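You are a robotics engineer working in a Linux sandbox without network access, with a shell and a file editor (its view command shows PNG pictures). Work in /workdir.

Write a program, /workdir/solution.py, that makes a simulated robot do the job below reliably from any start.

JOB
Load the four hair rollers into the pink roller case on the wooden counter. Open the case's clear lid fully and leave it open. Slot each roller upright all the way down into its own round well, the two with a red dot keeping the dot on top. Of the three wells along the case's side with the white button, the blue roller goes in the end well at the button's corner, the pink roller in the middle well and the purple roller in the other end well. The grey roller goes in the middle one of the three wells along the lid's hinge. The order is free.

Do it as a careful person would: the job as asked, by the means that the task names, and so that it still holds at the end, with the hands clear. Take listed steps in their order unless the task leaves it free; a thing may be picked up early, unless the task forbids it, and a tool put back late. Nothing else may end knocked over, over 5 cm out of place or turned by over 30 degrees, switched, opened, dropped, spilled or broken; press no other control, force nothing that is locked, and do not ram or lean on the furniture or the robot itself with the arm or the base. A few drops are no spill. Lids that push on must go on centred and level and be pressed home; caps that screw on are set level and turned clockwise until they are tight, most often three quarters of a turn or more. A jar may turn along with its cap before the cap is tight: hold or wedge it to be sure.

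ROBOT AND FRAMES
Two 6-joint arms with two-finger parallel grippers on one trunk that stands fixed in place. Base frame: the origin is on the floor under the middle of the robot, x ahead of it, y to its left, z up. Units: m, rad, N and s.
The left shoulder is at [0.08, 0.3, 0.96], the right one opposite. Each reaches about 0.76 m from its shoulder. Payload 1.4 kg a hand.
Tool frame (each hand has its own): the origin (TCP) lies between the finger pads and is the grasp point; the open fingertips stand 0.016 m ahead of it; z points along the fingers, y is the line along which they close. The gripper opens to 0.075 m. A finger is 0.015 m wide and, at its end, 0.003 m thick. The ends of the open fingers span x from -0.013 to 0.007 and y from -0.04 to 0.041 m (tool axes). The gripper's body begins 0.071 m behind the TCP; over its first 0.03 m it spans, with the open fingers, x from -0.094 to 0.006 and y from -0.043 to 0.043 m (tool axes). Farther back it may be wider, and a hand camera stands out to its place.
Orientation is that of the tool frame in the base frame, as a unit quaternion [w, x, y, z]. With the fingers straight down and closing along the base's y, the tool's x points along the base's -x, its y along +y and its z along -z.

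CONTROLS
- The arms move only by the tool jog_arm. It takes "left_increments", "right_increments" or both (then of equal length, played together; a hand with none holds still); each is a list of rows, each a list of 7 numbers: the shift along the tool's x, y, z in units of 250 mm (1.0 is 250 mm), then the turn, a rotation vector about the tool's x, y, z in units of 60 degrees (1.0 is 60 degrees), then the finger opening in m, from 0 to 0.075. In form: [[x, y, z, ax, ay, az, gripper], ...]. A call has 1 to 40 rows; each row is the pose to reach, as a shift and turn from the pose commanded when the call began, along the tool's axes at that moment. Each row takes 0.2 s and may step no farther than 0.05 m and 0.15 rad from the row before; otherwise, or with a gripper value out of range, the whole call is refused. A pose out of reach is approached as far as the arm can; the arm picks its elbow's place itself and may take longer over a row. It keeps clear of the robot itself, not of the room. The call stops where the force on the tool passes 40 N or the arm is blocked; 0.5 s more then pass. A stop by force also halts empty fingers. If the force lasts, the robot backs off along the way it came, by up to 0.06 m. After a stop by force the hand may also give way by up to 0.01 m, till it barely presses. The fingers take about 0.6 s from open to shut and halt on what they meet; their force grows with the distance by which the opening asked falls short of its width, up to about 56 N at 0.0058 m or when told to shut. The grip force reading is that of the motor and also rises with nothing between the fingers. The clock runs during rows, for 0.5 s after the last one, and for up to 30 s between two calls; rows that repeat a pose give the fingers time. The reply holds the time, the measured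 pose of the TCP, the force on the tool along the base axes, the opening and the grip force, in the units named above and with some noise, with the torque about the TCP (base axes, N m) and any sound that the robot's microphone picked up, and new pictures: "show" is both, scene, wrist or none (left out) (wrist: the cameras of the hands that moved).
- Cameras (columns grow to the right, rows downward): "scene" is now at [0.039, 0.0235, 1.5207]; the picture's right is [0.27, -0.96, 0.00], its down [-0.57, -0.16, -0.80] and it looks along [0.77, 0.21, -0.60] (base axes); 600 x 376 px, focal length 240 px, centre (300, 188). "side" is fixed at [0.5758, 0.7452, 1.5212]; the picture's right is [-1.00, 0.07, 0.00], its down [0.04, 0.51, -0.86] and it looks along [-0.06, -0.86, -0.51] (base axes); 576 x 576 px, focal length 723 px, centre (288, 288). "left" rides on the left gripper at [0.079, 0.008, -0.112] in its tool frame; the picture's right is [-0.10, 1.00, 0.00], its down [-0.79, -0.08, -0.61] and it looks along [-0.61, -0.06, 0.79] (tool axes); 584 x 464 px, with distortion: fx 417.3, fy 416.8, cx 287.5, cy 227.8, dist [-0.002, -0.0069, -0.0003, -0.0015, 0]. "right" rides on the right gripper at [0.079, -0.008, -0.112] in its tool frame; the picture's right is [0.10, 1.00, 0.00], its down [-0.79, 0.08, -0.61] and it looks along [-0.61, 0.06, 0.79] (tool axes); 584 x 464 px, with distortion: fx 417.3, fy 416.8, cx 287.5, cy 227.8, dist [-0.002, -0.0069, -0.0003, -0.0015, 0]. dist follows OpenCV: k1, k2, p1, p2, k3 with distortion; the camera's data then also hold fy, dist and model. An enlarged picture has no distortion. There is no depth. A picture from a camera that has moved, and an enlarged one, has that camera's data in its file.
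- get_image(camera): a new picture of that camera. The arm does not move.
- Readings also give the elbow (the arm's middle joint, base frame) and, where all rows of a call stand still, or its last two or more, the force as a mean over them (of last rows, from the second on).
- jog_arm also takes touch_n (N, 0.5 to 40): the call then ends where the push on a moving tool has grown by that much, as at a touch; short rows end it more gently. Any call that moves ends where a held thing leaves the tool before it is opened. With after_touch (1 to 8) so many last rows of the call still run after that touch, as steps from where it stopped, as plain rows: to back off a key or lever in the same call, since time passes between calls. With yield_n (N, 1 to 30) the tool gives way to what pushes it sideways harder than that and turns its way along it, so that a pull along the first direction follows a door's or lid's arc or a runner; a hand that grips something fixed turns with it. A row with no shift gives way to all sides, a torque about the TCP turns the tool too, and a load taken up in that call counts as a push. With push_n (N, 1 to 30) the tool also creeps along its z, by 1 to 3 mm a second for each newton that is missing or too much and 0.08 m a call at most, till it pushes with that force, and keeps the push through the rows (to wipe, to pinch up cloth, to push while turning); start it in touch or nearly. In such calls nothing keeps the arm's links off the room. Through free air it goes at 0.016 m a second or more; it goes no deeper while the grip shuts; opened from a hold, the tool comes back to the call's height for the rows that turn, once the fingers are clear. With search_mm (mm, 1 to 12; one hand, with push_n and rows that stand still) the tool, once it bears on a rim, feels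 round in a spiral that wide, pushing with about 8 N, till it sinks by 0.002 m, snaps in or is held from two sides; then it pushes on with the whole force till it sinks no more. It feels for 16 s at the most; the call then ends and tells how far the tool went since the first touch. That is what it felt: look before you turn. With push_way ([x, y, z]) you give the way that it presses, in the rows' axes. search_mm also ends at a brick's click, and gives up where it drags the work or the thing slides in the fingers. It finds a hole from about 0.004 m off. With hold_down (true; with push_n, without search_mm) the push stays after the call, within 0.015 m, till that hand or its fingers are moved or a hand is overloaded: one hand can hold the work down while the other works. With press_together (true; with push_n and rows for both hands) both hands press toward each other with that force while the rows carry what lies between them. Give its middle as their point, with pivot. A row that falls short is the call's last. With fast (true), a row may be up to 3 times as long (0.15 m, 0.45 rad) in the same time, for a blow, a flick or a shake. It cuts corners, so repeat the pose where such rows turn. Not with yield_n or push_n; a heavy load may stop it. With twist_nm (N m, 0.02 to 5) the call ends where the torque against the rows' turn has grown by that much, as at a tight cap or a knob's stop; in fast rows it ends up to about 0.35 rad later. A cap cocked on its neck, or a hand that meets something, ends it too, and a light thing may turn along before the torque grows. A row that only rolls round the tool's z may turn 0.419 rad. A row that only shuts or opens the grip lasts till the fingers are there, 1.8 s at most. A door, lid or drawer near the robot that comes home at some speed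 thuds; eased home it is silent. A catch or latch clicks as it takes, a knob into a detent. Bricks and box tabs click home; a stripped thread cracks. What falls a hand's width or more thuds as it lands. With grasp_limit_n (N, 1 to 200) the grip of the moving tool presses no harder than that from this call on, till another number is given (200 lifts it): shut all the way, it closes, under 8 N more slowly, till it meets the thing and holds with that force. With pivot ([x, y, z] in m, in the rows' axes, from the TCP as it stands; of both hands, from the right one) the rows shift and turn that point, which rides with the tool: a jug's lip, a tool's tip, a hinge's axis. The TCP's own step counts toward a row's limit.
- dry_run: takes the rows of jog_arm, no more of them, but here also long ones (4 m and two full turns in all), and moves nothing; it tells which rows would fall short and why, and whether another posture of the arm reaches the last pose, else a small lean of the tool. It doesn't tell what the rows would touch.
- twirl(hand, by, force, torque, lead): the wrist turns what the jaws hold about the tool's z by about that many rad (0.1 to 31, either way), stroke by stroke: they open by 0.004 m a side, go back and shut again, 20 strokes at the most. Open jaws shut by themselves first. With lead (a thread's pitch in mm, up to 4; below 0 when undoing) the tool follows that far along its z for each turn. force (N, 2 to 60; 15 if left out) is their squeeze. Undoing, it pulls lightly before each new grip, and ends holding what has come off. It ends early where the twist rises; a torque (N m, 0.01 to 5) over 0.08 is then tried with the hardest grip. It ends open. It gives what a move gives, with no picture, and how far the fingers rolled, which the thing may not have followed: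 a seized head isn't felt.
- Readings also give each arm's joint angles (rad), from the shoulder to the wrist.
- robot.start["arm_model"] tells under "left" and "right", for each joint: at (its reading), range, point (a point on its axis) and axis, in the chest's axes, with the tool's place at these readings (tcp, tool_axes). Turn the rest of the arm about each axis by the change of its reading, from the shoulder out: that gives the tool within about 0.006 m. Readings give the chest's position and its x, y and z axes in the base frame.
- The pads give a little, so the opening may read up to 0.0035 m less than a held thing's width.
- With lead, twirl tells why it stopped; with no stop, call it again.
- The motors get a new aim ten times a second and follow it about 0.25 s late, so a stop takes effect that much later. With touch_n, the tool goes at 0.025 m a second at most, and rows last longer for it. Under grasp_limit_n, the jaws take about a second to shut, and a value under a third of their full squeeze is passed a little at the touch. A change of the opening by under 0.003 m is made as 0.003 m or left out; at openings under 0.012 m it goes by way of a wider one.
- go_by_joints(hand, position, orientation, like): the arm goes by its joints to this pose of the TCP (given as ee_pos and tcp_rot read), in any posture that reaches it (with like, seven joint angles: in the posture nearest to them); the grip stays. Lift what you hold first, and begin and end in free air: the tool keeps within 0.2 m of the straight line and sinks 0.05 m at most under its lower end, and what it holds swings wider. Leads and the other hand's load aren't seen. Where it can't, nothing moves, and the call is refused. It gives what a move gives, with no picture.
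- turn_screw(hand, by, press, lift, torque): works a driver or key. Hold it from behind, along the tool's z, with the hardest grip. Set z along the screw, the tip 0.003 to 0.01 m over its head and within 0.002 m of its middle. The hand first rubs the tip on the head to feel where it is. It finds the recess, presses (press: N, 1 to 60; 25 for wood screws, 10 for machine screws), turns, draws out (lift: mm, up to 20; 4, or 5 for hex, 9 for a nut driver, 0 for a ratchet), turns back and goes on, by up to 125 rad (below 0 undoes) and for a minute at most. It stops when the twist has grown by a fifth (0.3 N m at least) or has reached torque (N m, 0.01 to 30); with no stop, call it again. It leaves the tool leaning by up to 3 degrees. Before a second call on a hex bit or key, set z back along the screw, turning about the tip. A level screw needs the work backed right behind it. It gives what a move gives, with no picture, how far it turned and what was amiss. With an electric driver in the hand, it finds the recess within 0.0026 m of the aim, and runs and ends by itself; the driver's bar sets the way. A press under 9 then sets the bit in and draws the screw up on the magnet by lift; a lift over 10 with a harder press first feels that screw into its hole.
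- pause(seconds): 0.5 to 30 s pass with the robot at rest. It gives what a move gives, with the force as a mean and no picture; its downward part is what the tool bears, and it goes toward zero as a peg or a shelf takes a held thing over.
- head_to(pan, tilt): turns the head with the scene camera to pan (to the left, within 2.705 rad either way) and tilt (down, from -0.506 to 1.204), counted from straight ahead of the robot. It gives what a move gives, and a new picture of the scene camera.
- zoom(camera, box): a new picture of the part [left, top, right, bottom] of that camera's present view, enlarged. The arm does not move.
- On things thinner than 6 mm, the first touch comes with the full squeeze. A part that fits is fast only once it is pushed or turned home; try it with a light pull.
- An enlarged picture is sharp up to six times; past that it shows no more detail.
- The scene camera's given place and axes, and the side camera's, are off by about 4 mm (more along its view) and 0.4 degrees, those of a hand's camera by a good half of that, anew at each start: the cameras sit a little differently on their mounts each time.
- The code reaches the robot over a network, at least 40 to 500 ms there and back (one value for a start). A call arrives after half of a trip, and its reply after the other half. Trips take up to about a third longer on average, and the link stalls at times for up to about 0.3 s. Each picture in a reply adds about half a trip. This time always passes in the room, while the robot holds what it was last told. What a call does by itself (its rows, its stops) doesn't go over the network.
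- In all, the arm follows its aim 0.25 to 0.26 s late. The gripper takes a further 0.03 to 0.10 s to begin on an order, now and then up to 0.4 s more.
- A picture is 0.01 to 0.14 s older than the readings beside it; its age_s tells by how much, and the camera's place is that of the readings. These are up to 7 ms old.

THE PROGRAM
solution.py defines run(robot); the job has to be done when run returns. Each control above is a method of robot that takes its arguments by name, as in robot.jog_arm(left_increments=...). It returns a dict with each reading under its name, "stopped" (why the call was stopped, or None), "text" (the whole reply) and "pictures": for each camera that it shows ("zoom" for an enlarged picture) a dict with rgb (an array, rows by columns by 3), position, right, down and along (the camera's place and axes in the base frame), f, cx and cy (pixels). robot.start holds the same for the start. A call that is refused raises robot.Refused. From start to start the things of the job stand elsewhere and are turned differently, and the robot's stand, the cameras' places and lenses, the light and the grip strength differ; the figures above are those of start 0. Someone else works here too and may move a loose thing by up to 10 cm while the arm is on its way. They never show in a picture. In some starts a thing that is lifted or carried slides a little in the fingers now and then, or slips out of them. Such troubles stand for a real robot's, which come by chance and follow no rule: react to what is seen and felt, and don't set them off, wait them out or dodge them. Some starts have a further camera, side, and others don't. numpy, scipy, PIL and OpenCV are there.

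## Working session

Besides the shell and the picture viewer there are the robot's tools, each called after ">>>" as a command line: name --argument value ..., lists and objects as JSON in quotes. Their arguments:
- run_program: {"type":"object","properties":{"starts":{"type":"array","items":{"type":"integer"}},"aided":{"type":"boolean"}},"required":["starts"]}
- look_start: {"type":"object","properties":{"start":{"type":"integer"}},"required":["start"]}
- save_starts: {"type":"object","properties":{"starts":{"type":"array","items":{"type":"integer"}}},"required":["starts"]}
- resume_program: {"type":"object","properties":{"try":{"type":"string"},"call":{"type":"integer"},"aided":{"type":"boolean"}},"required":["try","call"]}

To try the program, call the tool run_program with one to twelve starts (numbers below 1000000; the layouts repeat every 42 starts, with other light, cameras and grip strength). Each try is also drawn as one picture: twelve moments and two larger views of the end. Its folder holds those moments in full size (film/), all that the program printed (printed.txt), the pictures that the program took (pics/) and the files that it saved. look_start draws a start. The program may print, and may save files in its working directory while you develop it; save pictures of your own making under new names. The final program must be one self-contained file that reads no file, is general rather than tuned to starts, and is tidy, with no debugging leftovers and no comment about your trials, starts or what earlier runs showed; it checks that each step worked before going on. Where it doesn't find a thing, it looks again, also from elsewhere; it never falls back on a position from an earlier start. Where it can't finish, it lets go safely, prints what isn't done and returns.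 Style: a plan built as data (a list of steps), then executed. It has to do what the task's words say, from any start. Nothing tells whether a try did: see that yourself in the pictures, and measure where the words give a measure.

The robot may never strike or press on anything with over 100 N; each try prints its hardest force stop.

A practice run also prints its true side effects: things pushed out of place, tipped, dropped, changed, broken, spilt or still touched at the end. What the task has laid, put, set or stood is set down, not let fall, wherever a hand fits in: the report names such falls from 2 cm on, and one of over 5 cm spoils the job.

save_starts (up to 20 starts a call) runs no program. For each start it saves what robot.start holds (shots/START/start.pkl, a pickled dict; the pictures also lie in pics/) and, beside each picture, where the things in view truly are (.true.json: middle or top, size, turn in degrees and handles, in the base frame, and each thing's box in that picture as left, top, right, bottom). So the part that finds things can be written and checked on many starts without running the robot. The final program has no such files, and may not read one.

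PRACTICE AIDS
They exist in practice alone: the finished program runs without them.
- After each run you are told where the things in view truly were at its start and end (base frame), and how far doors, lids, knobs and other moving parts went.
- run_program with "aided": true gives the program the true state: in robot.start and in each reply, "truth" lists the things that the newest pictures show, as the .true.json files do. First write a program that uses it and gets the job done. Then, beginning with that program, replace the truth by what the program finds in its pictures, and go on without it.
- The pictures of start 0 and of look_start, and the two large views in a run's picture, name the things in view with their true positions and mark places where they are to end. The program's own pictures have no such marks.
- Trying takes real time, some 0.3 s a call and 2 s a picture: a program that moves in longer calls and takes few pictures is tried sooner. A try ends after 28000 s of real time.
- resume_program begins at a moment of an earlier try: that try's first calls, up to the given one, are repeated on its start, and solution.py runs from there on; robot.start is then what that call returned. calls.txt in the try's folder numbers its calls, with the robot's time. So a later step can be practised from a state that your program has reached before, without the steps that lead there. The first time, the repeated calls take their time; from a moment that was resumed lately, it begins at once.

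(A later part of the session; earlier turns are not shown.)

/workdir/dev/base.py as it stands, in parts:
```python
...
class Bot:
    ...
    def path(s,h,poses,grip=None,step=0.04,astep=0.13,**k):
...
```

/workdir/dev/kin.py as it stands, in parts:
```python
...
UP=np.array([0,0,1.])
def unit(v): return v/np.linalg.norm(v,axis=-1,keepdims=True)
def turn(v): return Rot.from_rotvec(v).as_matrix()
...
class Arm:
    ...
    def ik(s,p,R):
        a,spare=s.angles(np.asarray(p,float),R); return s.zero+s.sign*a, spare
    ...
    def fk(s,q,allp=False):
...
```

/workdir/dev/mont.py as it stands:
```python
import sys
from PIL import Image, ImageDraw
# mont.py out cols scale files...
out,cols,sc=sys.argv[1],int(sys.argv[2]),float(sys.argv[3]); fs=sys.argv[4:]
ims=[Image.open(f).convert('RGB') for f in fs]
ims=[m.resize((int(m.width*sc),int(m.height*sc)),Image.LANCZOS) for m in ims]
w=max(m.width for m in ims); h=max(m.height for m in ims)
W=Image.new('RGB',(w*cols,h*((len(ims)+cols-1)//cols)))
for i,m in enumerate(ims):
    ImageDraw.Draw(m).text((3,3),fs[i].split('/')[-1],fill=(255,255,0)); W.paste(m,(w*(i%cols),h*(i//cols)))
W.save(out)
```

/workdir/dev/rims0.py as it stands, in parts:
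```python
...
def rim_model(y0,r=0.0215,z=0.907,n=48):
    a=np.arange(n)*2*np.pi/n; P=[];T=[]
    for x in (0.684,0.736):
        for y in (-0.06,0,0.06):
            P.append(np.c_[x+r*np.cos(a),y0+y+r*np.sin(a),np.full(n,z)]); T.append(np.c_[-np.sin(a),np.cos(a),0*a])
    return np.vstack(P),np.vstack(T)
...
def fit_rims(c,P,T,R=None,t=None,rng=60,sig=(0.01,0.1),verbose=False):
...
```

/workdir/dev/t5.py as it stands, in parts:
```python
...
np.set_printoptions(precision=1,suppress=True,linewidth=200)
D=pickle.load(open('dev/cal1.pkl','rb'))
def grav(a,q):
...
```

```bash
cd /workdir; cat > dev/t6.py <<'E'
import sys,pickle; sys.path.insert(0,'dev')
from kin import *
np.set_printoptions(precision=1,suppress=True,linewidth=200)
D=pickle.load(open('dev/cal1.pkl','rb'))
def fkb(a,Q,dl):
    n=len(Q); R=np.tile(np.eye(3),(n,1,1)); t=np.zeros((n,3)); pts=[];axs=[]
    sh=np.zeros((7,3)); sh[2:]+=dl[0]*unit(a.pt[2]-a.pt[1]); sh[3:]+=dl[1]*unit(a.pt[3]-a.pt[2]); sh[1:]+=[dl[2],dl[3],0]; sh[4:]+=dl[4]*a.R[:,2]+dl[5]*a.R[:,0]
    for i in range(6):
        Ri=Rot.from_rotvec(a.ax[i]*(Q[:,i:i+1]-a.at[i])).as_matrix(); pt=a.pt[i]+sh[i]
        pts.append(R@pt+t); axs.append(R@a.ax[i])
        t=t+np.einsum('nij,nj->ni',R,pt-Ri@pt); R=R@Ri
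    return R@(a.tcp+sh[6])+t,R@a.R,pts,axs
def grav(a,q):
    p,R,pts,axs=a.fk(q,True)
    coms=[(pts[1]+pts[2])/2,(pts[2]+pts[3])/2,pts[3],p+R@[-0.044,0,-0.12]]; m=[1.4,1.0,0.5,0.9]
    return np.array([sum(mm*9.81*np.cross(c-pts[j],-UP)@axs[j] for k,(c,mm) in enumerate(zip(coms,m)) if k+1>=min(j,4) ) for j in range(6)])
names=['off','mountp','mountr','bl','grav','basep','baser','len','gbl']; sz=[6,3,3,6,6,3,3,6,6]; ix=np.r_[0,np.cumsum(sz)]
for run in D:
  st,rows=D[run]
  for h in ('left','right'):
    a=Arm(st,h); S=[]
    for r in rows:
      if r['h']==h and 'R' in r and r['n']>200:
        S.append((a.ik(r['p'],r['Rm'])[0],np.sign(r['dq']),r['Rm'].T@(r['t0']-r['p']),r['Rm'].T@r['R0'],r['t'],r['R']))
    Q,SG,TC,RC,Tt,RR=[np.array(x) for x in zip(*S)]
    G=np.array([grav(a,q) for q in Q])
    print(run,h,len(S))
    for name,sig in (('freemount',[.1,.03,.01,.003,0,0,0,0,0]),('len',[.1,.003,.004,.003,0,0,0,.02,0]),('basep',[.1,.003,.004,.003,0,.03,0,0,0]),('basep+r',[.1,.003,.004,.003,0,.03,.02,0,0]),('basep+gbl',[.1,.003,.004,.003,0.003,.03,0,0,.01])):
      sg=np.repeat(sig,sz)
      def res(y):
        x=y*sg; g={n:x[ix[i]:ix[i+1]] for i,n in enumerate(names)}
        p,Rt,_,_=fkb(a,Q+g['off']-g['bl']*SG+g['grav']*G+g['gbl']*np.tanh(G/0.05),g['len'])
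        Rb=turn(g['baser']); p=(p-a.pt[1])@Rb.T+a.pt[1]+g['basep']; Rt=Rb@Rt
        tt=p+np.einsum('nij,nj->ni',Rt,TC+g['mountp']); R2=Rt@turn(g['mountr'])@RC
        return np.c_[(tt+0.15*R2[:,:,2]-Tt-0.15*RR[:,:,2])*1000,np.degrees(Rot.from_matrix(R2@RR.transpose(0,2,1)).as_rotvec())*4]
      r=least_squares(lambda x:np.r_[res(x).ravel()/0.4,x],np.zeros(len(sg))); e=res(r.x); x=r.x*sg
      print('  ',name,np.round(e[:,:3].std(0),2).tolist(),np.round(e[:,3:].std(0)/4,2).tolist(),*[n+str((x[ix[i]:ix[i+1]]*1000).round().astype(int).tolist()) for i,n in enumerate(names) if sig[i] and n!='bl'])
E
python3 dev/t6.py
```

```text
004_start0 left 23
   freemount [0.99, 1.2, 1.23] [0.15, 0.24, 0.2] off[-25, 29, -28, 63, -30, 37] mountp[-5, 1, 8] mountr[8, -4, -1]
   len [0.66, 0.95, 0.94] [0.09, 0.19, 0.19] off[-13, 15, -8, 60, -30, 46] mountp[-4, 1, 9] mountr[0, -6, 0] len[-3, -4, 14, 6, -7, 1]
   basep [0.87, 0.85, 0.89] [0.08, 0.19, 0.2] off[-12, 20, -13, 60, -30, 48] mountp[-4, -2, 6] mountr[-1, -7, 0] basep[8, 5, 0]
   basep+r [0.86, 0.8, 0.62] [0.08, 0.16, 0.21] off[-11, 14, -9, 62, -36, 56] mountp[-4, -1, 5] mountr[2, -6, 0] basep[11, 6, -2] baser[11, -4, 0]
   basep+gbl [0.86, 0.85, 0.89] [0.08, 0.15, 0.17] off[-12, 12, -13, 56, -30, 48] mountp[-4, -1, 6] mountr[0, -8, 0] grav[0, 0, 0, 11, -1, 0] basep[9, 5, -1] gbl[0, 0, 0, 1, 2, 0]
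004_start0 right 23
   freemount [0.52, 0.93, 0.88] [0.1, 0.13, 0.25] off[-2, 8, -4, 4, -4, 0] mountp[2, 1, -4] mountr[1, -9, -2]
   len [0.53, 0.83, 0.86] [0.1, 0.12, 0.25] off[-6, 12, -13, 8, -4, -4] mountp[2, 1, -4] mountr[-2, -8, -1] len[0, 2, -5, 2, 2, 0]
   basep [0.52, 0.88, 0.87] [0.09, 0.12, 0.25] off[-5, 9, -12, 11, -4, -4] mountp[2, 0, -4] mountr[-2, -8, 0] basep[-2, 2, -2]
   basep+r [0.48, 0.8, 0.41] [0.08, 0.1, 0.22] off[-5, 17, -8, 4, -9, 4] mountp[1, 0, -3] mountr[-3, -4, 0] basep[-2, -1, -1] baser[-6, -13, 0]
   basep+gbl [0.51, 0.88, 0.84] [0.12, 0.12, 0.18] off[-5, -2, 16, 14, -2, -3] mountp[2, 0, -4] mountr[-2, -10, 0] grav[0, 1, -5, 4, 2, 0] basep[0, 3, -3] gbl[0, 0, 0, 0, 3, 0]
004_start3 left 23
   freemount [0.73, 0.84, 0.82] [0.08, 0.13, 0.17] off[-2, 19, -19, 32, 5, -42] mountp[0, -1, 0] mountr[-3, 0, 1]
   len [0.65, 0.8, 0.81] [0.08, 0.12, 0.17] off[0, 17, -14, 30, 5, -42] mountp[1, -2, 0] mountr[-4, -2, 1] len[0, 0, -1, 1, -1, -3]
   basep [0.74, 0.79, 0.81] [0.07, 0.13, 0.17] off[-2, 17, -12, 28, 5, -43] mountp[1, -1, -1] mountr[-3, -1, 1] basep[1, -1, 1]
   basep+r [0.7, 0.75, 0.45] [0.06, 0.1, 0.19] off[0, 19, -8, 29, 0, -34] mountp[1, -1, -2] mountr[-1, 1, 0] basep[4, 1, 0] baser[7, -12, 0]
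   basep+gbl [0.73, 0.81, 0.81] [0.08, 0.12, 0.14] off[-2, 14, -19, 25, 4, -43] mountp[1, -1, 0] mountr[-3, -3, 1] grav[0, 0, 1, 6, 0, 0] basep[1, -1, 2] gbl[0, 0, 0, 0, 2, 0]
004_start3 right 22
   freemount [1.46, 1.49, 2.18] [0.22, 0.21, 0.24] off[3, -23, 55, -95, -13, 46] mountp[9, 2, -16] mountr[1, -14, 2]
   len [0.62, 1.19, 1.34] [0.1, 0.12, 0.2] off[3, 8, -4, -74, -13, 48] mountp[6, 3, -16] mountr[2, -8, -1] len[-1, -4, -13, 0, 9, -1]
   basep [0.63, 0.9, 1.42] [0.09, 0.14, 0.2] off[-5, 8, -20, -59, -17, 42] mountp[4, 2, -4] mountr[-1, -7, -1] basep[-20, -4, -4]
   basep+r [0.53, 0.78, 0.52] [0.07, 0.1, 0.16] off[-1, 18, -12, -68, -25, 58] mountp[4, 3, -3] mountr[0, -1, 0] basep[-18, -9, -1] baser[-11, -19, 0]
   basep+gbl [0.63, 0.92, 1.39] [0.09, 0.14, 0.18] off[-5, 4, 12, -62, -16, 42] mountp[4, 2, -4] mountr[-1, -8, -1] grav[0, 0, -6, 8, 2, 0] basep[-19, -3, -4] gbl[0, 0, 0, -1, 1, 0]
```

```bash
cd /workdir; cat > dev/t7.py <<'E'
import sys,pickle; sys.path.insert(0,'dev')
from kin import *
np.set_printoptions(precision=1,suppress=True,linewidth=200)
def qR(q): return Rot.from_quat([q[1],q[2],q[3],q[0]]).as_matrix()
def grav(a,q):
    p,R,pts,axs=a.fk(q,True)
    coms=[(pts[1]+pts[2])/2,(pts[2]+pts[3])/2,pts[3],p+R@[-0.044,0,-0.12]]; m=[1.4,1.0,0.5,0.9]
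    return np.array([sum(mm*9.81*np.cross(c-pts[j],-UP)@axs[j] for k,(c,mm) in enumerate(zip(coms,m)) if k+1>=min(j,4) ) for j in range(6)])
for run in ('004_start0','004_start3'):
  st,log=pickle.load(open(f'runs/{run}/log.pkl','rb'))
  for h,y in (('left',.3),('right',-.3)):
    a=Arm(st,h); S=[(cmd[h],a.ik(np.array(o[h+'_ee_pos']),qR(o[h+'_tcp_rot']))[0]) for n,k,o,cmd in log if h+'_increments' in k]
    Q=np.array([s[1] for s in S]); G=np.array([grav(a,q) for q in Q]); p0=np.array([.4,y,.89])
    def cmds(x):
        dR=turn(x[3:6]); return np.array([a.ik(p0+x[:3]+dR@(c[0]-p0),dR@c[1])[0] for c,_ in S])
    def res(x):
        C=cmds(x); q=a.at.copy(); o=[]
        for c,g,qm in zip(C,G,Q):
            c=c+x[12:18]*g; q=np.clip(q,c-abs(x[6:12]),c+abs(x[6:12])); o.append(q-qm); q=qm
        return np.array(o)[1:]
    r=least_squares(lambda x:np.r_[res(x).ravel()/0.002,x[12:]/0.01],np.r_[np.zeros(6),np.full(6,0.006),np.zeros(6)],loss='soft_l1'); x=r.x*1000
    print(run,h,'T0',x[:6],'dead',x[6:12],'sag',x[12:],'rms',res(r.x).std(0)*1000, 'start',st[h+'_ee_pos'])
    if h=='right' and run=='004_start3':
        C=cmds(r.x)
        for i in range(17,40): print(((C[i]-C[i-1])*1000).round().astype(int),((C[i]-Q[i])*1000).round().astype(int))
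E
python3 dev/t7.py;  python3 dev/mont.py view/a.png 1 1.5 runs/004_start0/pics/001_zoom.png
```

```text
004_start0 left T0 [ -0.1   0.8  -0.3  -7.3 -12.7  -1.2] dead [ 3.6 12.9  9.1  9.3  6.5  5.6] sag [  0.    0.3   3.4 -20.7   9.9  -0.1] rms [ 2.3  5.5 11.1  6.8  2.5  2.4] start [0.3995, 0.3, 0.8854]
004_start0 right T0 [-0.9 -0.6 -4.9  9.1 -9.1  1.8] dead [ 2.7 14.9  8.4  8.6  4.3  5.1] sag [ 0.   0.4  0.2  4.7 17.3  0. ] rms [ 3.1  4.7 10.   6.6  2.7  2.6] start [0.3978, -0.301, 0.8843]
004_start3 left T0 [-2.5 -0.1 -3.   6.7 -4.6 -8.4] dead [ 3.  13.3  9.5  7.7  6.3  5.4] sag [-0.   0.4  0.8 -4.2  7.4 -0. ] rms [1.5 6.  4.9 4.5 2.4 1.4] start [0.3977, 0.2999, 0.8852]
004_start3 right T0 [-5.  -0.1 -4.  11.3  7.2  1. ] dead [ 2.3 13.6  7.6  5.9  7.   5.7] sag [ 0.   0.5  0.8 -0.5  4.8  0.1] rms [1.4 3.6 4.9 5.5 2.2 1.8] start [0.394, -0.3002, 0.8842]
[ 375  395 -405  124  797  564] [ -2  13 -26  17   3   7]
[-225  293 -493   54 -569 -385] [ -1  16 -21  12  -9  -8]
[ -4  20 -34  14  -3  -3] [ -3   8 -12   5  -6  -8]
[ -4  21 -36  15  -3  -3] [ -2   9 -16  10  -6  -6]
[ -4  22 -38  16  -3  -3] [-2  5 -7  3 -5 -7]
[  4 -22  38 -16   3   3] [-1 -8  3 -1 -5 -6]
[  4 -21  36 -15   3   3] [  0 -19  -3  -1  -3  -3]
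[  4 -20  34 -14   3   3] [  3 -21   4  -7   0   0]
[  4 -19  32 -13   3   3] [  2 -22   5  -6   2   1]
[  4 -19  31 -12   3   3] [  4 -20   3  -8   6   2]
[ -8  38 -63  25  -5  -5] [-1  8 -9 -1  2 -3]
[  7  11 -18   8   5   5] [  3  10 -16   9   4   1]
[  7  11 -19   8   5   5] [  4   8 -11   7   7   3]
[  7  11 -20   8   5   5] [  3   9 -11   6  10   4]
[ -7 -11  20  -8  -5  -5] [-1  2  1  2  2 -3]
[ -7 -11  19  -8  -5  -5] [-5 -9  2 -3  0 -4]
[ -7 -11  18  -8  -5  -5] [ -3 -16   1  -2  -5  -7]
[ -7 -10  17  -7  -5  -5] [ -3 -22  10 -10  -7  -7]
[ -7 -10  17  -7  -5  -5] [ -2 -22   9 -10  -6  -7]
[ 14  20 -34  14  10  10] [  4  -5 -12   2   3   1]
[  0   3 -22  18   0   0] [  3  -4 -12   6   3   0]
[  0   4 -23  19   0   0] [  3  -1 -21  12   3   0]
[  0   4 -24  19   0   0] [  2  -3 -10   5   1   0]
```

View /workdir/view/a.png

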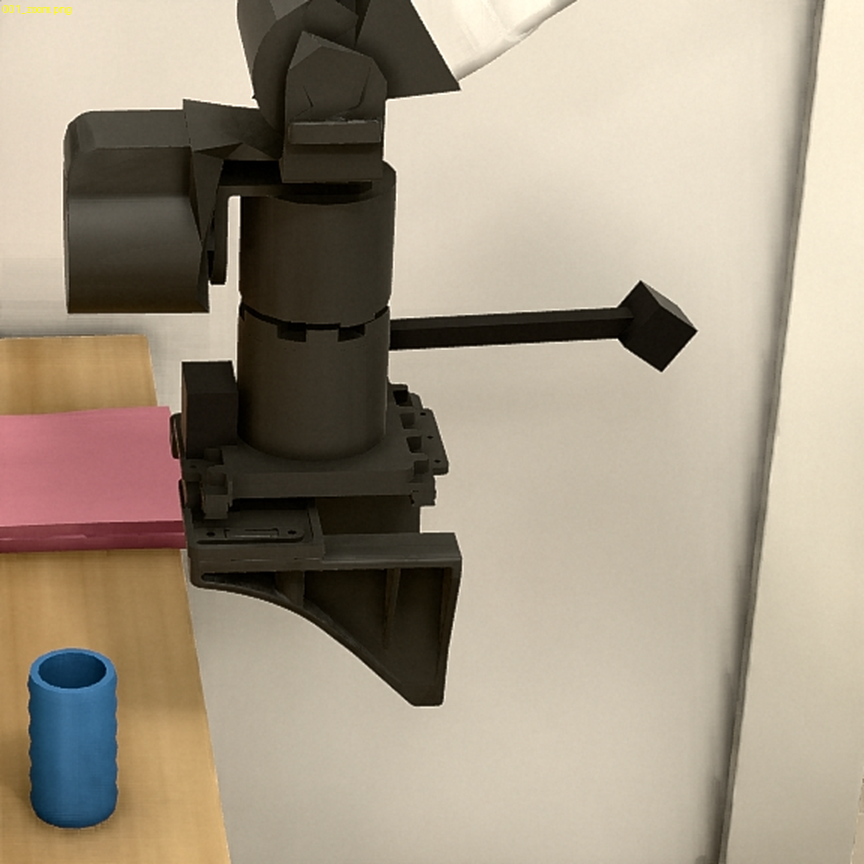

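```bash
cd /workdir; mkdir -p src; cat > src/a_head.py <<'E'
"""Open the roller case and stand each of the four hair rollers in its well.

The head camera finds the case and the rollers. Each arm is calibrated against the six metal rims of the wells,
which its hand camera sees. The plan is a list of steps; each step is checked when it has run, and what is left
is planned anew from a fresh look.
"""
import itertools
from dataclasses import dataclass, field, replace

import cv2
import numpy as np
from scipy.ndimage import map_coordinates
from scipy.optimize import least_squares
from scipy.spatial.transform import Rotation

UP = np.array([0.0, 0.0, 1.0])
OPEN = 0.075


class Failed(Exception):
    """A step did not have the effect that it should have had."""


# ---------------------------------------------------------------- geometry

def unit(v):
    return v / np.linalg.norm(v, axis=-1, keepdims=True)


def turn(vector):
    return cv2.Rodrigues(np.asarray(vector, float))[0]


def turn_vector(matrix):
    return Rotation.from_matrix(matrix).as_rotvec()


def heading(degrees):
    return np.array([np.cos(np.radians(degrees)), np.sin(np.radians(degrees)), 0.0])


def tool_axes(azimuth, pitch, roll=0.0):
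    """Fingers swung up from straight down by pitch, towards azimuth, then rolled; all in degrees."""
    a, p, r = np.radians([azimuth, pitch, roll])
    return turn([0, 0, a]) @ turn([0, -p, 0]) @ np.diag([-1.0, 1.0, -1.0]) @ turn([0, 0, r])


@dataclass
class Pose:
    p: np.ndarray
    R: np.ndarray

    def __matmul__(self, other):
        return Pose(self.p + self.R @ other.p, self.R @ other.R)

    def inverse(self):
        return Pose(-self.R.T @ self.p, self.R.T)

    def out(self, local):
        return np.asarray(local) @ self.R.T + self.p

    def into(self, world):
        return (np.asarray(world) - self.p) @ self.R

    def shifted(self, shift):
        return Pose(self.p + shift, self.R)

    def nudged(self, twist):
        return Pose(self.p + twist[:3], turn(twist[3:6]) @ self.R)

    def minus(self, other):
        return np.r_[self.p - other.p, turn_vector(self.R @ other.R.T)]


def between(a, b, step, angle_step):
    """Poses on the straight way from a to b, b included."""
    twist = b.minus(a)
    count = int(max(1, np.ceil(np.linalg.norm(twist[:3]) / step), np.ceil(np.linalg.norm(twist[3:]) / angle_step)))
    return [a.nudged(twist * i / count) for i in range(1, count + 1)]

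E
cat > src/b_arm.py <<'E'

# ---------------------------------------------------------------- arms

JOINTS = [0, 1, 3, 4, 5, 6]
FRICTION_LAG = np.array([0.003, 0.0135, 0.0085, 0.008, 0.006, 0.0055])
BACKLASH = np.array([0.002, 0.0, 0.0, 0.0, 0.0015, 0.0018])
# Expected size of: six joint offsets, shift and tilt of the arm's foot, shift and turn of the camera's mount.
ERROR_SIZE = np.r_[0.012, 0.02, 0.02, 0.06, 0.04, 0.05, 0.015, 0.012, 0.006, 0.01, 0.012, [0.0025] * 3, [0.004] * 3]


class Kinematics:
    """Forward and inverse kinematics of one arm, from the model that the robot gives."""

    def __init__(self, start, side):
        model, chest = start["arm_model"][side], np.array(start["chest position"])
        self.at, self.limits = np.array(model["at"])[JOINTS], np.array(model["range"])[JOINTS]
        self.points, self.axes = np.array(model["point"])[JOINTS] + chest, unit(np.array(model["axis"])[JOINTS])
        self.home = Pose(np.array(model["tcp"]) + chest, Rotation.from_matrix(np.array(model["tool_axes"]).T).as_matrix())
        points, axes = self.points, self.axes
        wrist = points[5] + axes[5] * (np.cross(points[4] - points[5], axes[4]) @ np.cross(axes[5], axes[4]))
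        self.wrist = self.home.into(wrist)
        self.links = np.linalg.norm(np.diff([points[1], points[2], points[3], wrist], axis=0), axis=1)
        self.foot = np.r_[points[0, :2], points[1, 2]]
        self.shoulder = np.linalg.norm(points[1] - self.foot)
        self.signs = np.sign([axes[0, 2], 1, 1, 1, -axes[4] @ self.home.R[:, 0], axes[5] @ self.home.R[:, 2]])
        self.zeros = np.zeros(6)
        self.zeros = self.at - self.solve(self.home)[0]

    def solve(self, pose):
        """Joint angles for a pose, and how much of the arm's length is left over."""
        w = pose.out(self.wrist) - self.foot
        azimuth = np.arctan2(w[1], w[0])
        c, s = np.cos(azimuth), np.sin(azimuth)
        x, y, z = pose.R.T @ np.array([[c, -s, 0], [s, c, 0], [0, 0, 1]])
        slope = np.arctan2(z[2], z[0])
        upper, fore, hand = self.links
        a, b = np.hypot(w[0], w[1]) - self.shoulder - hand * np.cos(slope), w[2] - hand * np.sin(slope)
        span = np.hypot(a, b)
        bend = np.arccos(np.clip((span ** 2 - upper ** 2 - fore ** 2) / (2 * upper * fore), -1, 1))
        lift = np.arctan2(b, a) + np.arctan2(fore * np.sin(bend), upper + fore * np.cos(bend))
        level = np.array([z[2], 0, -z[0]])
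        angles = [azimuth, -lift, bend, lift - bend - slope, np.arcsin(np.clip(z[1], -1, 1)),
                  np.arctan2(-y @ level, x @ level)]
        return self.zeros + self.signs * angles, upper + fore - span

    def forward(self, joints):
        p, R = np.zeros(3), np.eye(3)
        for point, axis, angle in zip(self.points, self.axes, joints - self.at):
            step = turn(axis * angle)
            p, R = p + R @ (point - step @ point), R @ step
        return Pose(p, R) @ self.home


class Hand:
    """One arm with its gripper and camera. It is told true poses and makes up for reading errors and friction."""

    def __init__(self, robot, side):
        self.robot, self.side = robot, side
        self.outward = 1 if side == "left" else -1
        self.model = Kinematics(robot.start, side)
        self.errors = np.zeros(len(ERROR_SIZE))
        self.fixes = []
        self.lag, self.slack = np.zeros(6), np.zeros(6)
        self.opening = OPEN
        self.joints = None
        self.note(robot.start)
        self.mount = self.reading.inverse() @ Picture(robot.start["pictures"][side]).given

    def note(self, reply):
        w, x, y, z = reply[self.side + "_tcp_rot"]
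        self.reading = Pose(np.array(reply[self.side + "_ee_pos"]), Rotation.from_quat([x, y, z, w]).as_matrix())
        joints = self.model.solve(self.reading)[0]
        if self.joints is not None:
            self.slack = np.clip(self.slack - (joints - self.joints), -BACKLASH, BACKLASH)
        self.joints = joints
        self.gap = reply[self.side + "_finger_gap"]
        self.force = np.array(reply[self.side + "_wrist_force"])

    # -- calibration

    def foot_error(self, errors):
        tilt = turn([errors[9], errors[10], 0])
        return Pose(self.model.foot - tilt @ self.model.foot + errors[6:9], tilt)

    def true_pose(self, joints, slack=0.0, errors=None):
        errors = self.errors if errors is None else errors
        return self.foot_error(errors) @ self.model.forward(joints + slack + errors[:6])

    def true_mount(self, errors=None):
        return self.mount.nudged((self.errors if errors is None else errors)[11:])

    @property
    def pose(self):
        return self.true_pose(self.joints, self.slack)

    @property
    def camera(self):
        return self.pose @ self.true_mount()

    def learn(self, camera, information):
        """Take in where the hand camera was seen to be, and fit the arm's errors to all such fixes."""
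        lever = np.eye(6)
        lever[:3, 3:] = np.cross(np.eye(3), 0.15 * camera.R[:, 2])
        floor = lever @ np.diag(np.r_[[0.0008] * 3, [0.003] * 3] ** 2) @ lever.T
        weight = np.linalg.cholesky(np.linalg.inv(np.linalg.inv(information + np.eye(6)) + floor)).T
        self.fixes = self.fixes[:5] + self.fixes[5:][-9:] + [(self.joints, self.slack, camera, weight)]

        def misfit(x):
            errors = x * ERROR_SIZE
            mount = self.true_mount(errors)
            parts = [w @ (self.true_pose(q, slack, errors) @ mount).minus(seen) for q, slack, seen, w in self.fixes]
            at_home = self.true_pose(self.model.at, 0.0, errors).p - self.model.home.p
            return np.concatenate(parts + [x, at_home / 0.007])

        self.errors = least_squares(misfit, self.errors / ERROR_SIZE, max_nfev=6).x * ERROR_SIZE

    def joints_for(self, pose):
        joints, spare = self.model.solve(self.foot_error(self.errors).inverse() @ pose)
        return joints - self.errors[:6], spare

    def reaches(self, pose, spare_wanted=0.008):
        joints, spare = self.joints_for(pose)
        spare = min(spare, self.model.solve(self.model.forward(joints))[1])
        room = np.minimum(joints - self.model.limits[:, 0], self.model.limits[:, 1] - joints)
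        return spare > spare_wanted and room.min() > 0.06

    # -- motion

    def move(self, *waypoints, opening=None, step=0.03, rest=0, loaded=False, **options):
        """Go through true poses in straight lines. While loaded, the command keeps its lead over the arm."""
        if opening is not None:
            self.opening = opening
        poses = []
        for a, b in zip((self.pose,) + waypoints, waypoints):
            poses += between(a, b, step, min(0.09, 6 * step))
        reply = None
        for first in range(0, len(poses), 30):
            reply = self.follow(poses[first:first + 30], rest, loaded, options)
            if reply["stopped"]:
                break
        return reply

    def follow(self, poses, rest, loaded, options):
        actual, slack, lag = self.joints + self.slack, self.slack, self.lag
        lead = lag - np.clip(lag, -FRICTION_LAG, FRICTION_LAG) if loaded else np.zeros(6)
        lag = lag - lead
        commands = [self.model.forward(self.joints + self.lag)]
        for pose in poses:
            wanted = self.joints_for(pose)[0]
            lag = np.clip(lag + 8 * (wanted - actual), -FRICTION_LAG, FRICTION_LAG)
            slack = np.clip(slack - 8 * (wanted - actual), -BACKLASH, BACKLASH)
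            actual, aim = wanted, wanted - slack + lag + lead
            commands += between(commands[-1], self.model.forward(aim), 0.048, 0.145)
        origin = commands[0].inverse()
        rows = [[*(d.p / 0.25), *(turn_vector(d.R) / np.radians(60)), self.opening]
                for d in (origin @ command for command in commands[1:] + commands[-1:] * rest)]
        reply = self.jog(rows[:40], **options)
        self.lag = aim - self.joints
        if reply["stopped"]:
            self.lag = np.zeros(6)
        elif not loaded:
            self.lag = np.clip(self.lag, -1.6 * FRICTION_LAG, 1.6 * FRICTION_LAG)
        return reply

    def jog(self, rows, **options):
        reply = self.robot.jog_arm(**{self.side + "_increments": [[float(v) for v in row] for row in rows]}, **options)
        self.note(reply)
        return reply

    def settle(self, pose, tolerance=0.002, tries=3):
        for _ in range(tries):
            if np.linalg.norm(self.pose.p - pose.p) > tolerance:
                self.move(pose, step=0.006, rest=1)

    def grip(self, opening, **options):
        self.opening = opening
        return self.jog([[0, 0, 0, 0, 0, 0, opening]] * 3, **options)

    def look(self):
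        picture = Picture(self.robot.get_image(camera=self.side)["pictures"][self.side])
        picture.pose = self.camera
        return picture

E
cat > src/c_pic.py <<'E'

# ---------------------------------------------------------------- pictures

class Picture:
    """A camera picture with the best known pose of its camera."""

    def __init__(self, data):
        self.data, self.rgb = data, np.asarray(data["rgb"])
        axes = np.array([data["right"], data["down"], data["along"]]).T
        self.given = self.pose = Pose(np.array(data["position"], float), Rotation.from_matrix(axes).as_matrix())
        self.height, self.width = self.rgb.shape[:2]
        self.f = data["f"]
        self.scale = np.array([data["f"], data.get("fy", data["f"])])
        self.centre = np.array([data["cx"], data["cy"]])

    def project(self, points, pose=None):
        local = (pose or self.pose).into(points)
        depth = np.maximum(local[..., 2], 0.01)
        x, y = local[..., 0] / depth, local[..., 1] / depth
        if self.data.get("dist") is not None:
            k1, k2, p1, p2, k3 = self.data["dist"]
            r2 = np.minimum(x * x + y * y, 1.5)
            gain = 1 + r2 * (k1 + r2 * (k2 + r2 * k3))
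            x, y = (x * gain + 2 * p1 * x * y + p2 * (r2 + 2 * x * x), y * gain + p1 * (r2 + 2 * y * y) + 2 * p2 * x * y)
        return self.centre + self.scale * np.stack([x, y], -1)

    def rays(self, pixels):
        flat = (np.asarray(pixels, float) - self.centre) / self.scale
        return unit(np.concatenate([flat, np.ones_like(flat[..., :1])], -1) @ self.pose.R.T)

    def on_level(self, pixels, height):
        rays = self.rays(pixels)
        return self.pose.p + rays * ((height - self.pose.p[2]) / rays[..., 2:])

    def shows(self, pixels, border=2):
        return ((pixels > border) & (pixels < [self.width - 1 - border, self.height - 1 - border])).all(-1)

E
cat > dev/rec.py <<'E'

import pickle, sys, time
class Rec:
    """development only: records every call"""
    def __init__(s, robot): s._r=robot; s.start=robot.start; s.Refused=robot.Refused; s.log=[]; s.last=robot.start
    def __getattr__(s, name):
        f=getattr(s._r,name)
        def g(**k):
            o=f(**k); s.last=o
            s.log.append((name,k,{a:(b if a!='pictures' else {c:{x:y for x,y in p.items() if x!='rgb'} for c,p in b.items()}) for a,b in o.items()}))
            return o
        return g
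_out=open('out.txt','w'); _notes=[]
np.set_printoptions(precision=4,suppress=True,linewidth=200)
def say(*a):
    print(f'[{len(REC.log)}]',*a,file=_out,flush=True)
def truth(name,o=None):
    return [t for t in (o or REC.last).get('truth',[]) if t['name']==name]
def wrap(body):
    def run(robot):
        global REC
        REC=Rec(robot)
        try: body(REC)
        finally: pickle.dump((robot.start,REC.log,_notes),open('log.pkl','wb'))
    return run
E
cat > dev/e3.py <<'E'

def quickfix(h,y0,first=False):
    pic=h.look(); P,T=rim_model(y0)
    R,t,n,m=fit_rims(pic.data,P,T,pic.pose.R,pic.pose.p,rng=70 if first else 25)
    cam=Pose(t,R); d=cam.minus(pic.pose)
    dt=(cam@h.true_mount().inverse()).p-h.pose.p
    say('fix',h.side,n,'dtcp',(dt*1000).round(1),np.degrees(d[3:]).round(2))
    if n>120: h.learn(cam,np.diag([1e7]*3+[1e6]*3))
def calibrate(h,y0):
    s=h.outward
    h.move(Pose(np.array([0.42,0.3*s,0.97]),tool_axes(0,15)))
    for i,(p,a) in enumerate([((0.52,y0+0.12*s,1.03),(-22*s,38,0)),((0.50,y0-0.02*s,1.0),(5*s,45,0)),((0.58,y0+0.03*s,1.0),(-25*s,50,25*s))]):
        h.move(Pose(np.array(p),tool_axes(*a)),rest=1); quickfix(h,y0,i==0)
    say(h.errors*1000)
def lidpt(y0,local,alpha):
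    return np.array([0.772,y0,0.96])+turn([0,np.radians(alpha),0])@np.array(local)
def lid_now(robot):
    o=robot.get_image(camera='scene'); t=truth('heated roller set lid',o)
    return t[0]['now'] if t else None
def body(robot):
    y0=truth('heated roller set lid',robot.start)[0]['pivot'][1]
    robot.head_to(pan=0.0,tilt=0.75)
    h=Hand(robot,'right'); calibrate(h,y0)
    gap=0.03
    def hook(alpha,pitch,back=0.0,low=0.0):
        R=tool_axes(12,pitch,90); tip=lidpt(y0,(-0.129-back,0,-0.046-low),alpha)
        lower=-np.sign(R[2,1])
        return Pose(tip-R@np.array([0,lower*gap/2,0.016]),R)
    pre=hook(0,58,0.03,-0.005)
    h.move(pre.shifted([-0.02,0,0.05]),opening=gap); h.move(pre,rest=1); quickfix(h,y0)
    h.move(hook(0,58,0.02,0.005),step=0.01); quickfix(h,y0)
    o=h.move(hook(0,58,0.002,0.005),step=0.005); h.settle(hook(0,58,0.002,0.005)); quickfix(h,y0)
    say('at',(h.pose.minus(hook(0,58,0.002,0.005))*1000).round(1),h.force)
    if 'side' in robot.start['pictures']:
        c=Picture(robot.start['pictures']['side']); u,v=c.project(np.array([0.64,y0,0.93])); box=[int(u-70),int(v-70),int(u+70),int(v+70)]; robot.zoom(camera='side',box=box)
    for al in (0,5,10,15,22,30,38,46,54,62,70):
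        T=hook(al,58+al*0.2)
        o=h.move(T,step=0.006,rest=2,loaded=True)
        say(al,'lid',lid_now(robot),'err',(h.pose.minus(T)*1000).round(1),'F',h.force,'lag',(h.lag*1000).round(),o['stopped'],[l for l in o['text'].split('\n') if 'ound' in l or 'reach' in l])
        if al in (30,70) and 'side' in robot.start['pictures']:
            u,v=c.project(np.array([0.66,y0,1.0])); robot.zoom(camera='side',box=[int(u-110),int(v-110),int(u+110),int(v+110)])
    h.move(h.pose.shifted([-0.05,-0.02,0.0]),step=0.01)
    say('released',lid_now(robot)); robot.pause(seconds=3); say(lid_now(robot))
run=wrap(body)
E
cat src/a_head.py src/b_arm.py src/c_pic.py dev/rec.py dev/rims0.py dev/e3.py > solution.py; python3 -c "
import pickle,os; os.chdir('/tmp'); import sys; sys.path.insert(0,'/workdir')
from solution import *
class R: start=pickle.load(open('/workdir/shots/0/start.pkl','rb'))
h=Hand(R,'right'); print(h.joints,h.model.at,h.mount); T=h.model.forward(np.array([0.4,1.2,0.6,0.1,1.9,0.3])); print(h.joints_for(T),h.reaches(T)); print(tool_axes(0,60))"
```

```text
[-0.0046  0.4667  1.63    1.0409  1.5647 -0.0067] [-0.0049  0.4674  1.6287  1.0427  1.5649 -0.0059] Pose(p=array([ 0.0797, -0.0086, -0.1122]), R=array([[ 0.096 , -0.7879, -0.6083],
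       [ 0.9954,  0.0754,  0.0594],
       [-0.0009, -0.6112,  0.7915]]))
(array([0.4, 1.2, 0.6, 0.1, 1.9, 0.3]), np.float64(0.00832960801156546)) True
[[-0.5    0.     0.866]
 [ 0.     1.     0.   ]
 [-0.866  0.    -0.5  ]]
```

```bash
cd /workdir; ls runs src dev; wc -l solution.py; tail -3 solution.py
```

```text
dev:
base.py
cal1.pkl
e1.py
e2.py
e3.py
kin.py
mont.py
rec.py
rims0.py
summ.py
t1.py
t2.py
t3.py
t4.py
t5.py
t6.py
t7.py

runs:
003_start0
004_start0
004_start3

src:
a_head.py
b_arm.py
c_pic.py
421 solution.py
    h.move(h.pose.shifted([-0.05,-0.02,0.0]),step=0.01)
    say('released',lid_now(robot)); robot.pause(seconds=3); say(lid_now(robot))
run=wrap(body)
```

>>> run_program --starts '[0]' --aided true

```text
start 0: the program ran to its end; ended at 52 s after 47 calls; force stops 0; side effects: none; picture: runs/005_start0/film.png
truly, at the start (base frame, m): heated roller set lid middle [0.689, -0.01, 0.938], turned to -0.0 degrees (shut 0.0, open 105.0); heated roller middle [0.496, 0.068, 0.88], turned -174.0 degrees; back middle roller well top [0.736, -0.01, 0.885], turned -90.0 degrees; heated roller middle [0.571, 0.173, 0.88], turned -137.0 degrees; front left roller well top [0.684, 0.05, 0.885], turned -90.0 degrees; hair curler middle [0.552, -0.036, 0.88], turned 52.0 degrees; front middle roller well top [0.684, -0.01, 0.885], turned -90.0 degrees; hair curler middle [0.536, -0.232, 0.88], turned -87.0 degrees; front right roller well top [0.684, -0.07, 0.885], turned -90.0 degrees; morning pill organiser Sunday lid middle [0.525, 0.347, 0.872], turned to -0.0 degrees (shut 0.0, open 115.0); morning pill organiser Friday lid middle [0.523, 0.409, 0.872], turned to -0.0 degrees (shut 0.0, open 115.0); morning pill organiser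 Thursday lid middle [0.522, 0.44, 0.872], turned to -0.0 degrees (shut 0.0, open 115.0); morning pill organiser middle [0.525, 0.44, 0.86], turned -88.0 degrees; morning pill organiser Wednesday lid middle [0.521, 0.471, 0.872], turned to -0.0 degrees (shut 0.0, open 115.0); morning pill organiser Tuesday lid middle [0.52, 0.502, 0.872], turned to -0.0 degrees (shut 0.0, open 115.0); face cloth middle [0.595, -0.48, 0.855], its own corners [[0.474, -0.424, 0.853], [0.474, -0.427, 0.859], [0.713, -0.429, 0.859], [0.714, -0.426, 0.853]], 59% lying open
truly, at the end (base frame, m): heated roller set lid middle [0.71, -0.01, 0.938], turned to -0.0 degrees (shut 0.0, open 105.0); heated roller middle [0.496, 0.068, 0.88], turned -174.0 degrees; back middle roller well top [0.758, -0.01, 0.885], turned -90.0 degrees; heated roller middle [0.571, 0.173, 0.88], turned -137.0 degrees; front left roller well top [0.706, 0.05, 0.885], turned -90.0 degrees; hair curler middle [0.552, -0.036, 0.88], turned 52.0 degrees; front middle roller well top [0.706, -0.01, 0.885], turned -90.0 degrees; hair curler middle [0.536, -0.232, 0.88], turned -87.0 degrees; front right roller well top [0.705, -0.07, 0.885], turned -90.0 degrees; morning pill organiser Sunday lid middle [0.525, 0.347, 0.872], turned to -0.0 degrees (shut 0.0, open 115.0); morning pill organiser Thursday lid middle [0.522, 0.44, 0.872], turned to -0.0 degrees (shut 0.0, open 115.0); morning pill organiser middle [0.525, 0.44, 0.86], turned -88.0 degrees; morning pill organiser Wednesday lid middle [0.521, 0.471, 0.872], turned to -0.0 degrees (shut 0.0, open 115.0); heated roller set power button middle [0.661, -0.06, 0.868], slid to -0.0 (shut 0.0, open 0.003); morning pill organiser Tuesday lid middle [0.52, 0.502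, 0.872], turned to -0.0 degrees (shut 0.0, open 115.0); heated roller set middle [0.732, -0.01, 0.904], turned -90.0 degrees
truly, parts that move: heated roller set lid turns from 0 (shut) to 105 (open) degrees: -0 at the start, -0 to -0 on the way, -0 at the end; morning pill organiser Sunday lid turns from 0 (shut) to 115 (open) degrees: -0 at the start, -0 to -0 on the way, -0 at the end; morning pill organiser Friday lid turns from 0 (shut) to 115 (open) degrees: -0 at the start, -0 to -0 on the way, -0 at the end; morning pill organiser Thursday lid turns from 0 (shut) to 115 (open) degrees: -0 at the start, -0 to -0 on the way, -0 at the end; morning pill organiser Wednesday lid turns from 0 (shut) to 115 (open) degrees: -0 at the start, -0 to -0 on the way, -0 at the end; morning pill organiser Tuesday lid turns from 0 (shut) to 115 (open) degrees: -0 at the start, -0 to -0 on the way, -0 at the end; morning pill organiser Monday lid turns from 0 (shut) to 115 (open) degrees: -0 at the start, -0 to -0 on the way, -0 at the end; heated roller set power button slides from 0 (shut) to 3 (open) mm: -0 at the start, -0 to -0 on the way, -0 at the end
```

```bash
cd /workdir; R=runs/005_start0; cat $R/out.txt; ls $R/pics | grep png | tr '\n' ' '; python3 dev/mont.py view/a.png 3 0.9 $(ls $R/pics/*zoom.png) $(ls $R/pics/*right.png | tail -3)
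```

```text
[4] fix right 261 dtcp [-4.6 -0.2  1.9] [ 0.06 -0.16 -0.1 ]
[6] fix right 271 dtcp [ 0.7  1.  -3.5] [-0.5  -0.02  0.14]
[8] fix right 204 dtcp [-0.1 -0.7 -1. ] [0.13 0.28 0.33]
[8] [ -1.3327   8.5111  -1.5114   2.5644  -9.8611   6.5495  -0.7322  -2.437    1.0641  -9.491  -10.6428   1.9377   1.2748  -1.7556  -1.4975  -4.3259  -0.428 ]
[11] fix right 194 dtcp [-0.6 -0.9 -2. ] [-0.07  0.18  0.22]
[13] fix right 197 dtcp [ 0.1  0.4 -0.5] [-0.09  0.07  0.05]
[18] fix right 193 dtcp [-18.7   0.5  -0.6] [0.2  0.19 0.52]
[18] at [-2.5 -1.9  0.4 -1.3 -9.  -5.3] [-7.  -2.6  0.2]
[21] 0 lid -0.0 err [-2.3  0.5 -3.8 -1.2  8.3  1.4] F [-8.2 -1.2  0.5] lag [ -3.  13. -17.  13.  -9.  -1.] None []
[23] 5 lid -0.0 err [  3.1  -2.2   2.1   0.3 -17.3 -13. ] F [ 2.2  1.4 -0.7] lag [  6. -15.  -3.  17. -10.  -5.] None []
[25] 10 lid -0.0 err [  2.1  -5.    2.1   1.3 -16.  -17.8] F [5.3 2.2 0.2] lag [ 11.  -8.  -7.  41. -28. -11.] None []
[27] 15 lid -0.0 err [ 1.7 -3.1 -0.9 -4.2 -5.2 -6.5] F [ 1.2 -0.5 -2. ] lag [ 15. -15. -13.  50. -33.  -7.] None []
[29] 22 lid -0.0 err [ 0.4  0.3  3.7  4.4 -8.9 -0.5] F [ 2.3  0.5 -1. ] lag [ 15. -10. -14.  57. -35.  -8.] None []
[31] 30 lid -0.0 err [-1.8 -1.6 -0.8 -1.9  5.2 -6.5] F [-1.  -0.5 -1.8] lag [  8.  -6. -24.  53. -29. -12.] None []
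[34] 38 lid -0.0 err [  1.7  -2.7   6.5   0.3 -12.6  -7.4] F [ 0.5  1.2 -2.2] lag [  6.  -7. -20.  54. -35.  -9.] None []
[36] 46 lid -0.0 err [ 1.1 -4.7  4.2  3.3 -1.8 -7.9] F [-3.5 -2.  -0.7] lag [  7.  22. -19.  48. -35. -11.] None []
[38] 54 lid -0.0 err [ 0.7 -1.7 -0.2  0.8  0.6  1.6] F [-2.7 -1.  -0.3] lag [ 10.  22. -20.  49. -29. -10.] None []
[40] 62 lid -0.0 err [-0.3 -4.5 -1.2 -0.8 -0.6 -5.7] F [-5.9 -2.2 -0.9] lag [ 10.  32. -42.  61. -32.  -9.] None []
[42] 70 lid -0.0 err [  1.6  -4.5   2.7   0.5  -6.6 -12. ] F [-6.5 -1.7 -1.9] lag [  9.  36. -45.  66. -39.  -9.] None []
[45] released -0.0
[47] -0.0
000_left.png 000_right.png 000_scene.png 000_side.png 001_scene.png 004_right.png 007_right.png 009_right.png 013_right.png 015_right.png 021_right.png 022_zoom.png 024_scene.png 026_scene.png 028_scene.png 030_scene.png 032_scene.png 034_scene.png 035_zoom.png 037_scene.png 039_scene.png 041_scene.png 043_scene.png 045_scene.png 046_zoom.png 048_scene.png 050_scene.png 
```

View /workdir/view/a.png

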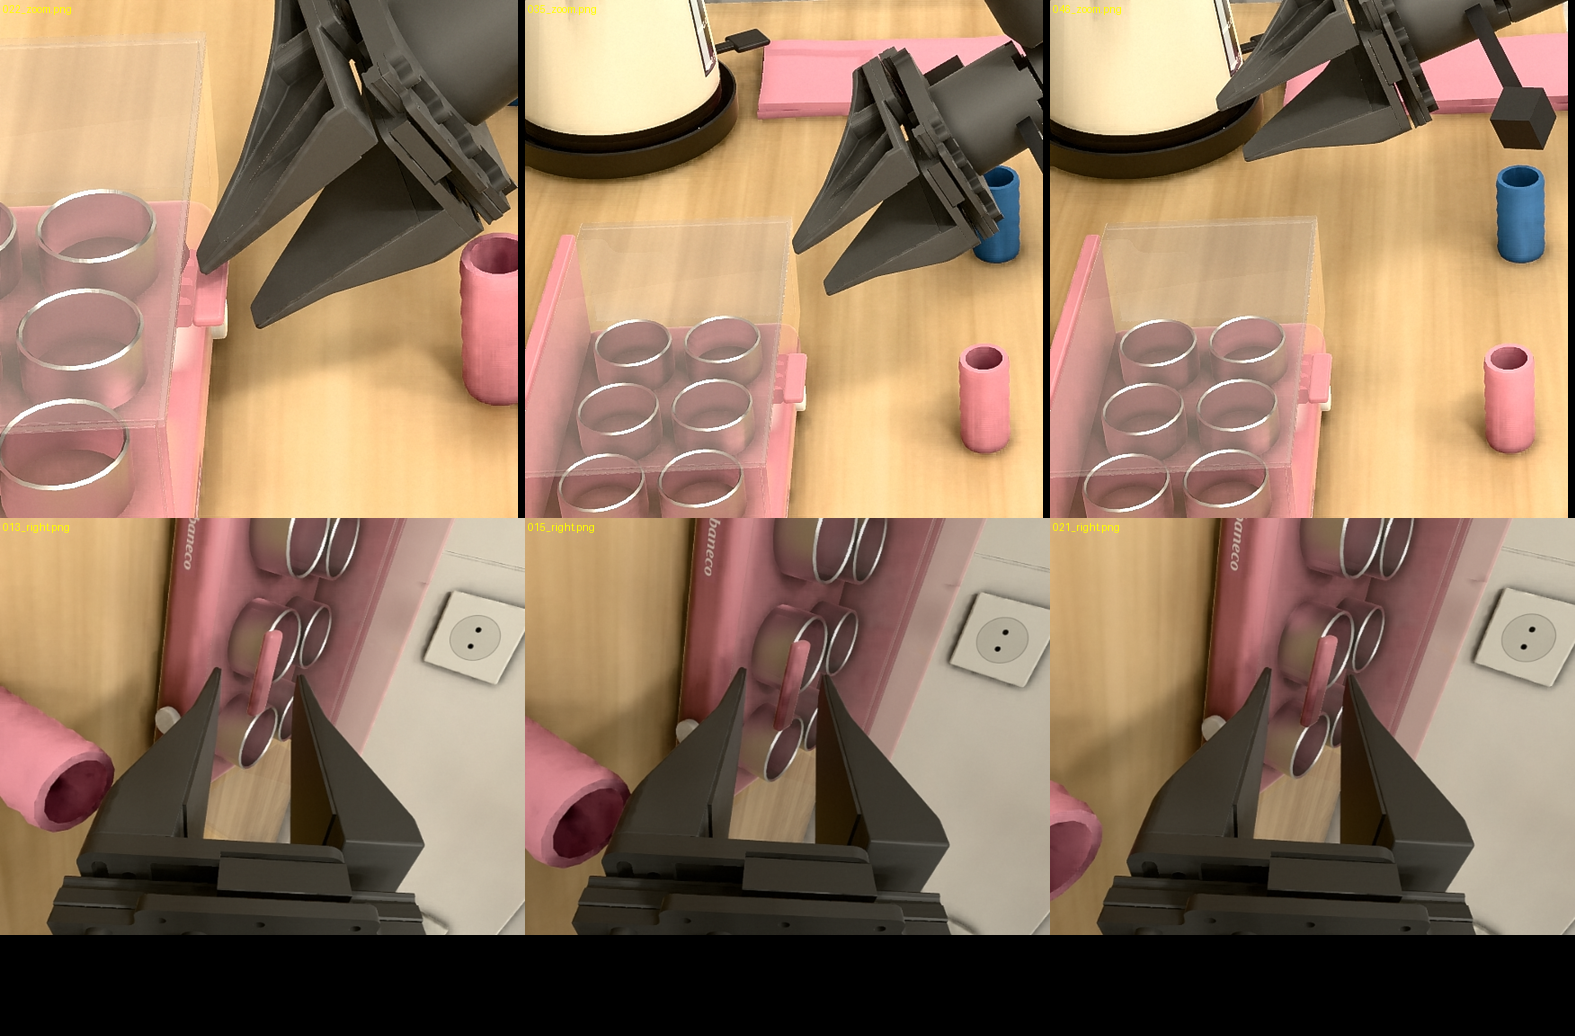

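```bash
cd /workdir; sed -i 's/gap=0.03$/gap=0.068/; s/^    return t\[0\]\[.now.\] if t else None/    return (t[0]["now"],t[0]["pivot"]) if t else None/' dev/e3.py; cat src/a_head.py src/b_arm.py src/c_pic.py dev/rec.py dev/rims0.py dev/e3.py > solution.py; grep -n "gap=\|pivot" dev/e3.py
```

```text
19:    return (t[0]["now"],t[0]["pivot"]) if t else None
21:    y0=truth('heated roller set lid',robot.start)[0]['pivot'][1]
24:    gap=0.068
```

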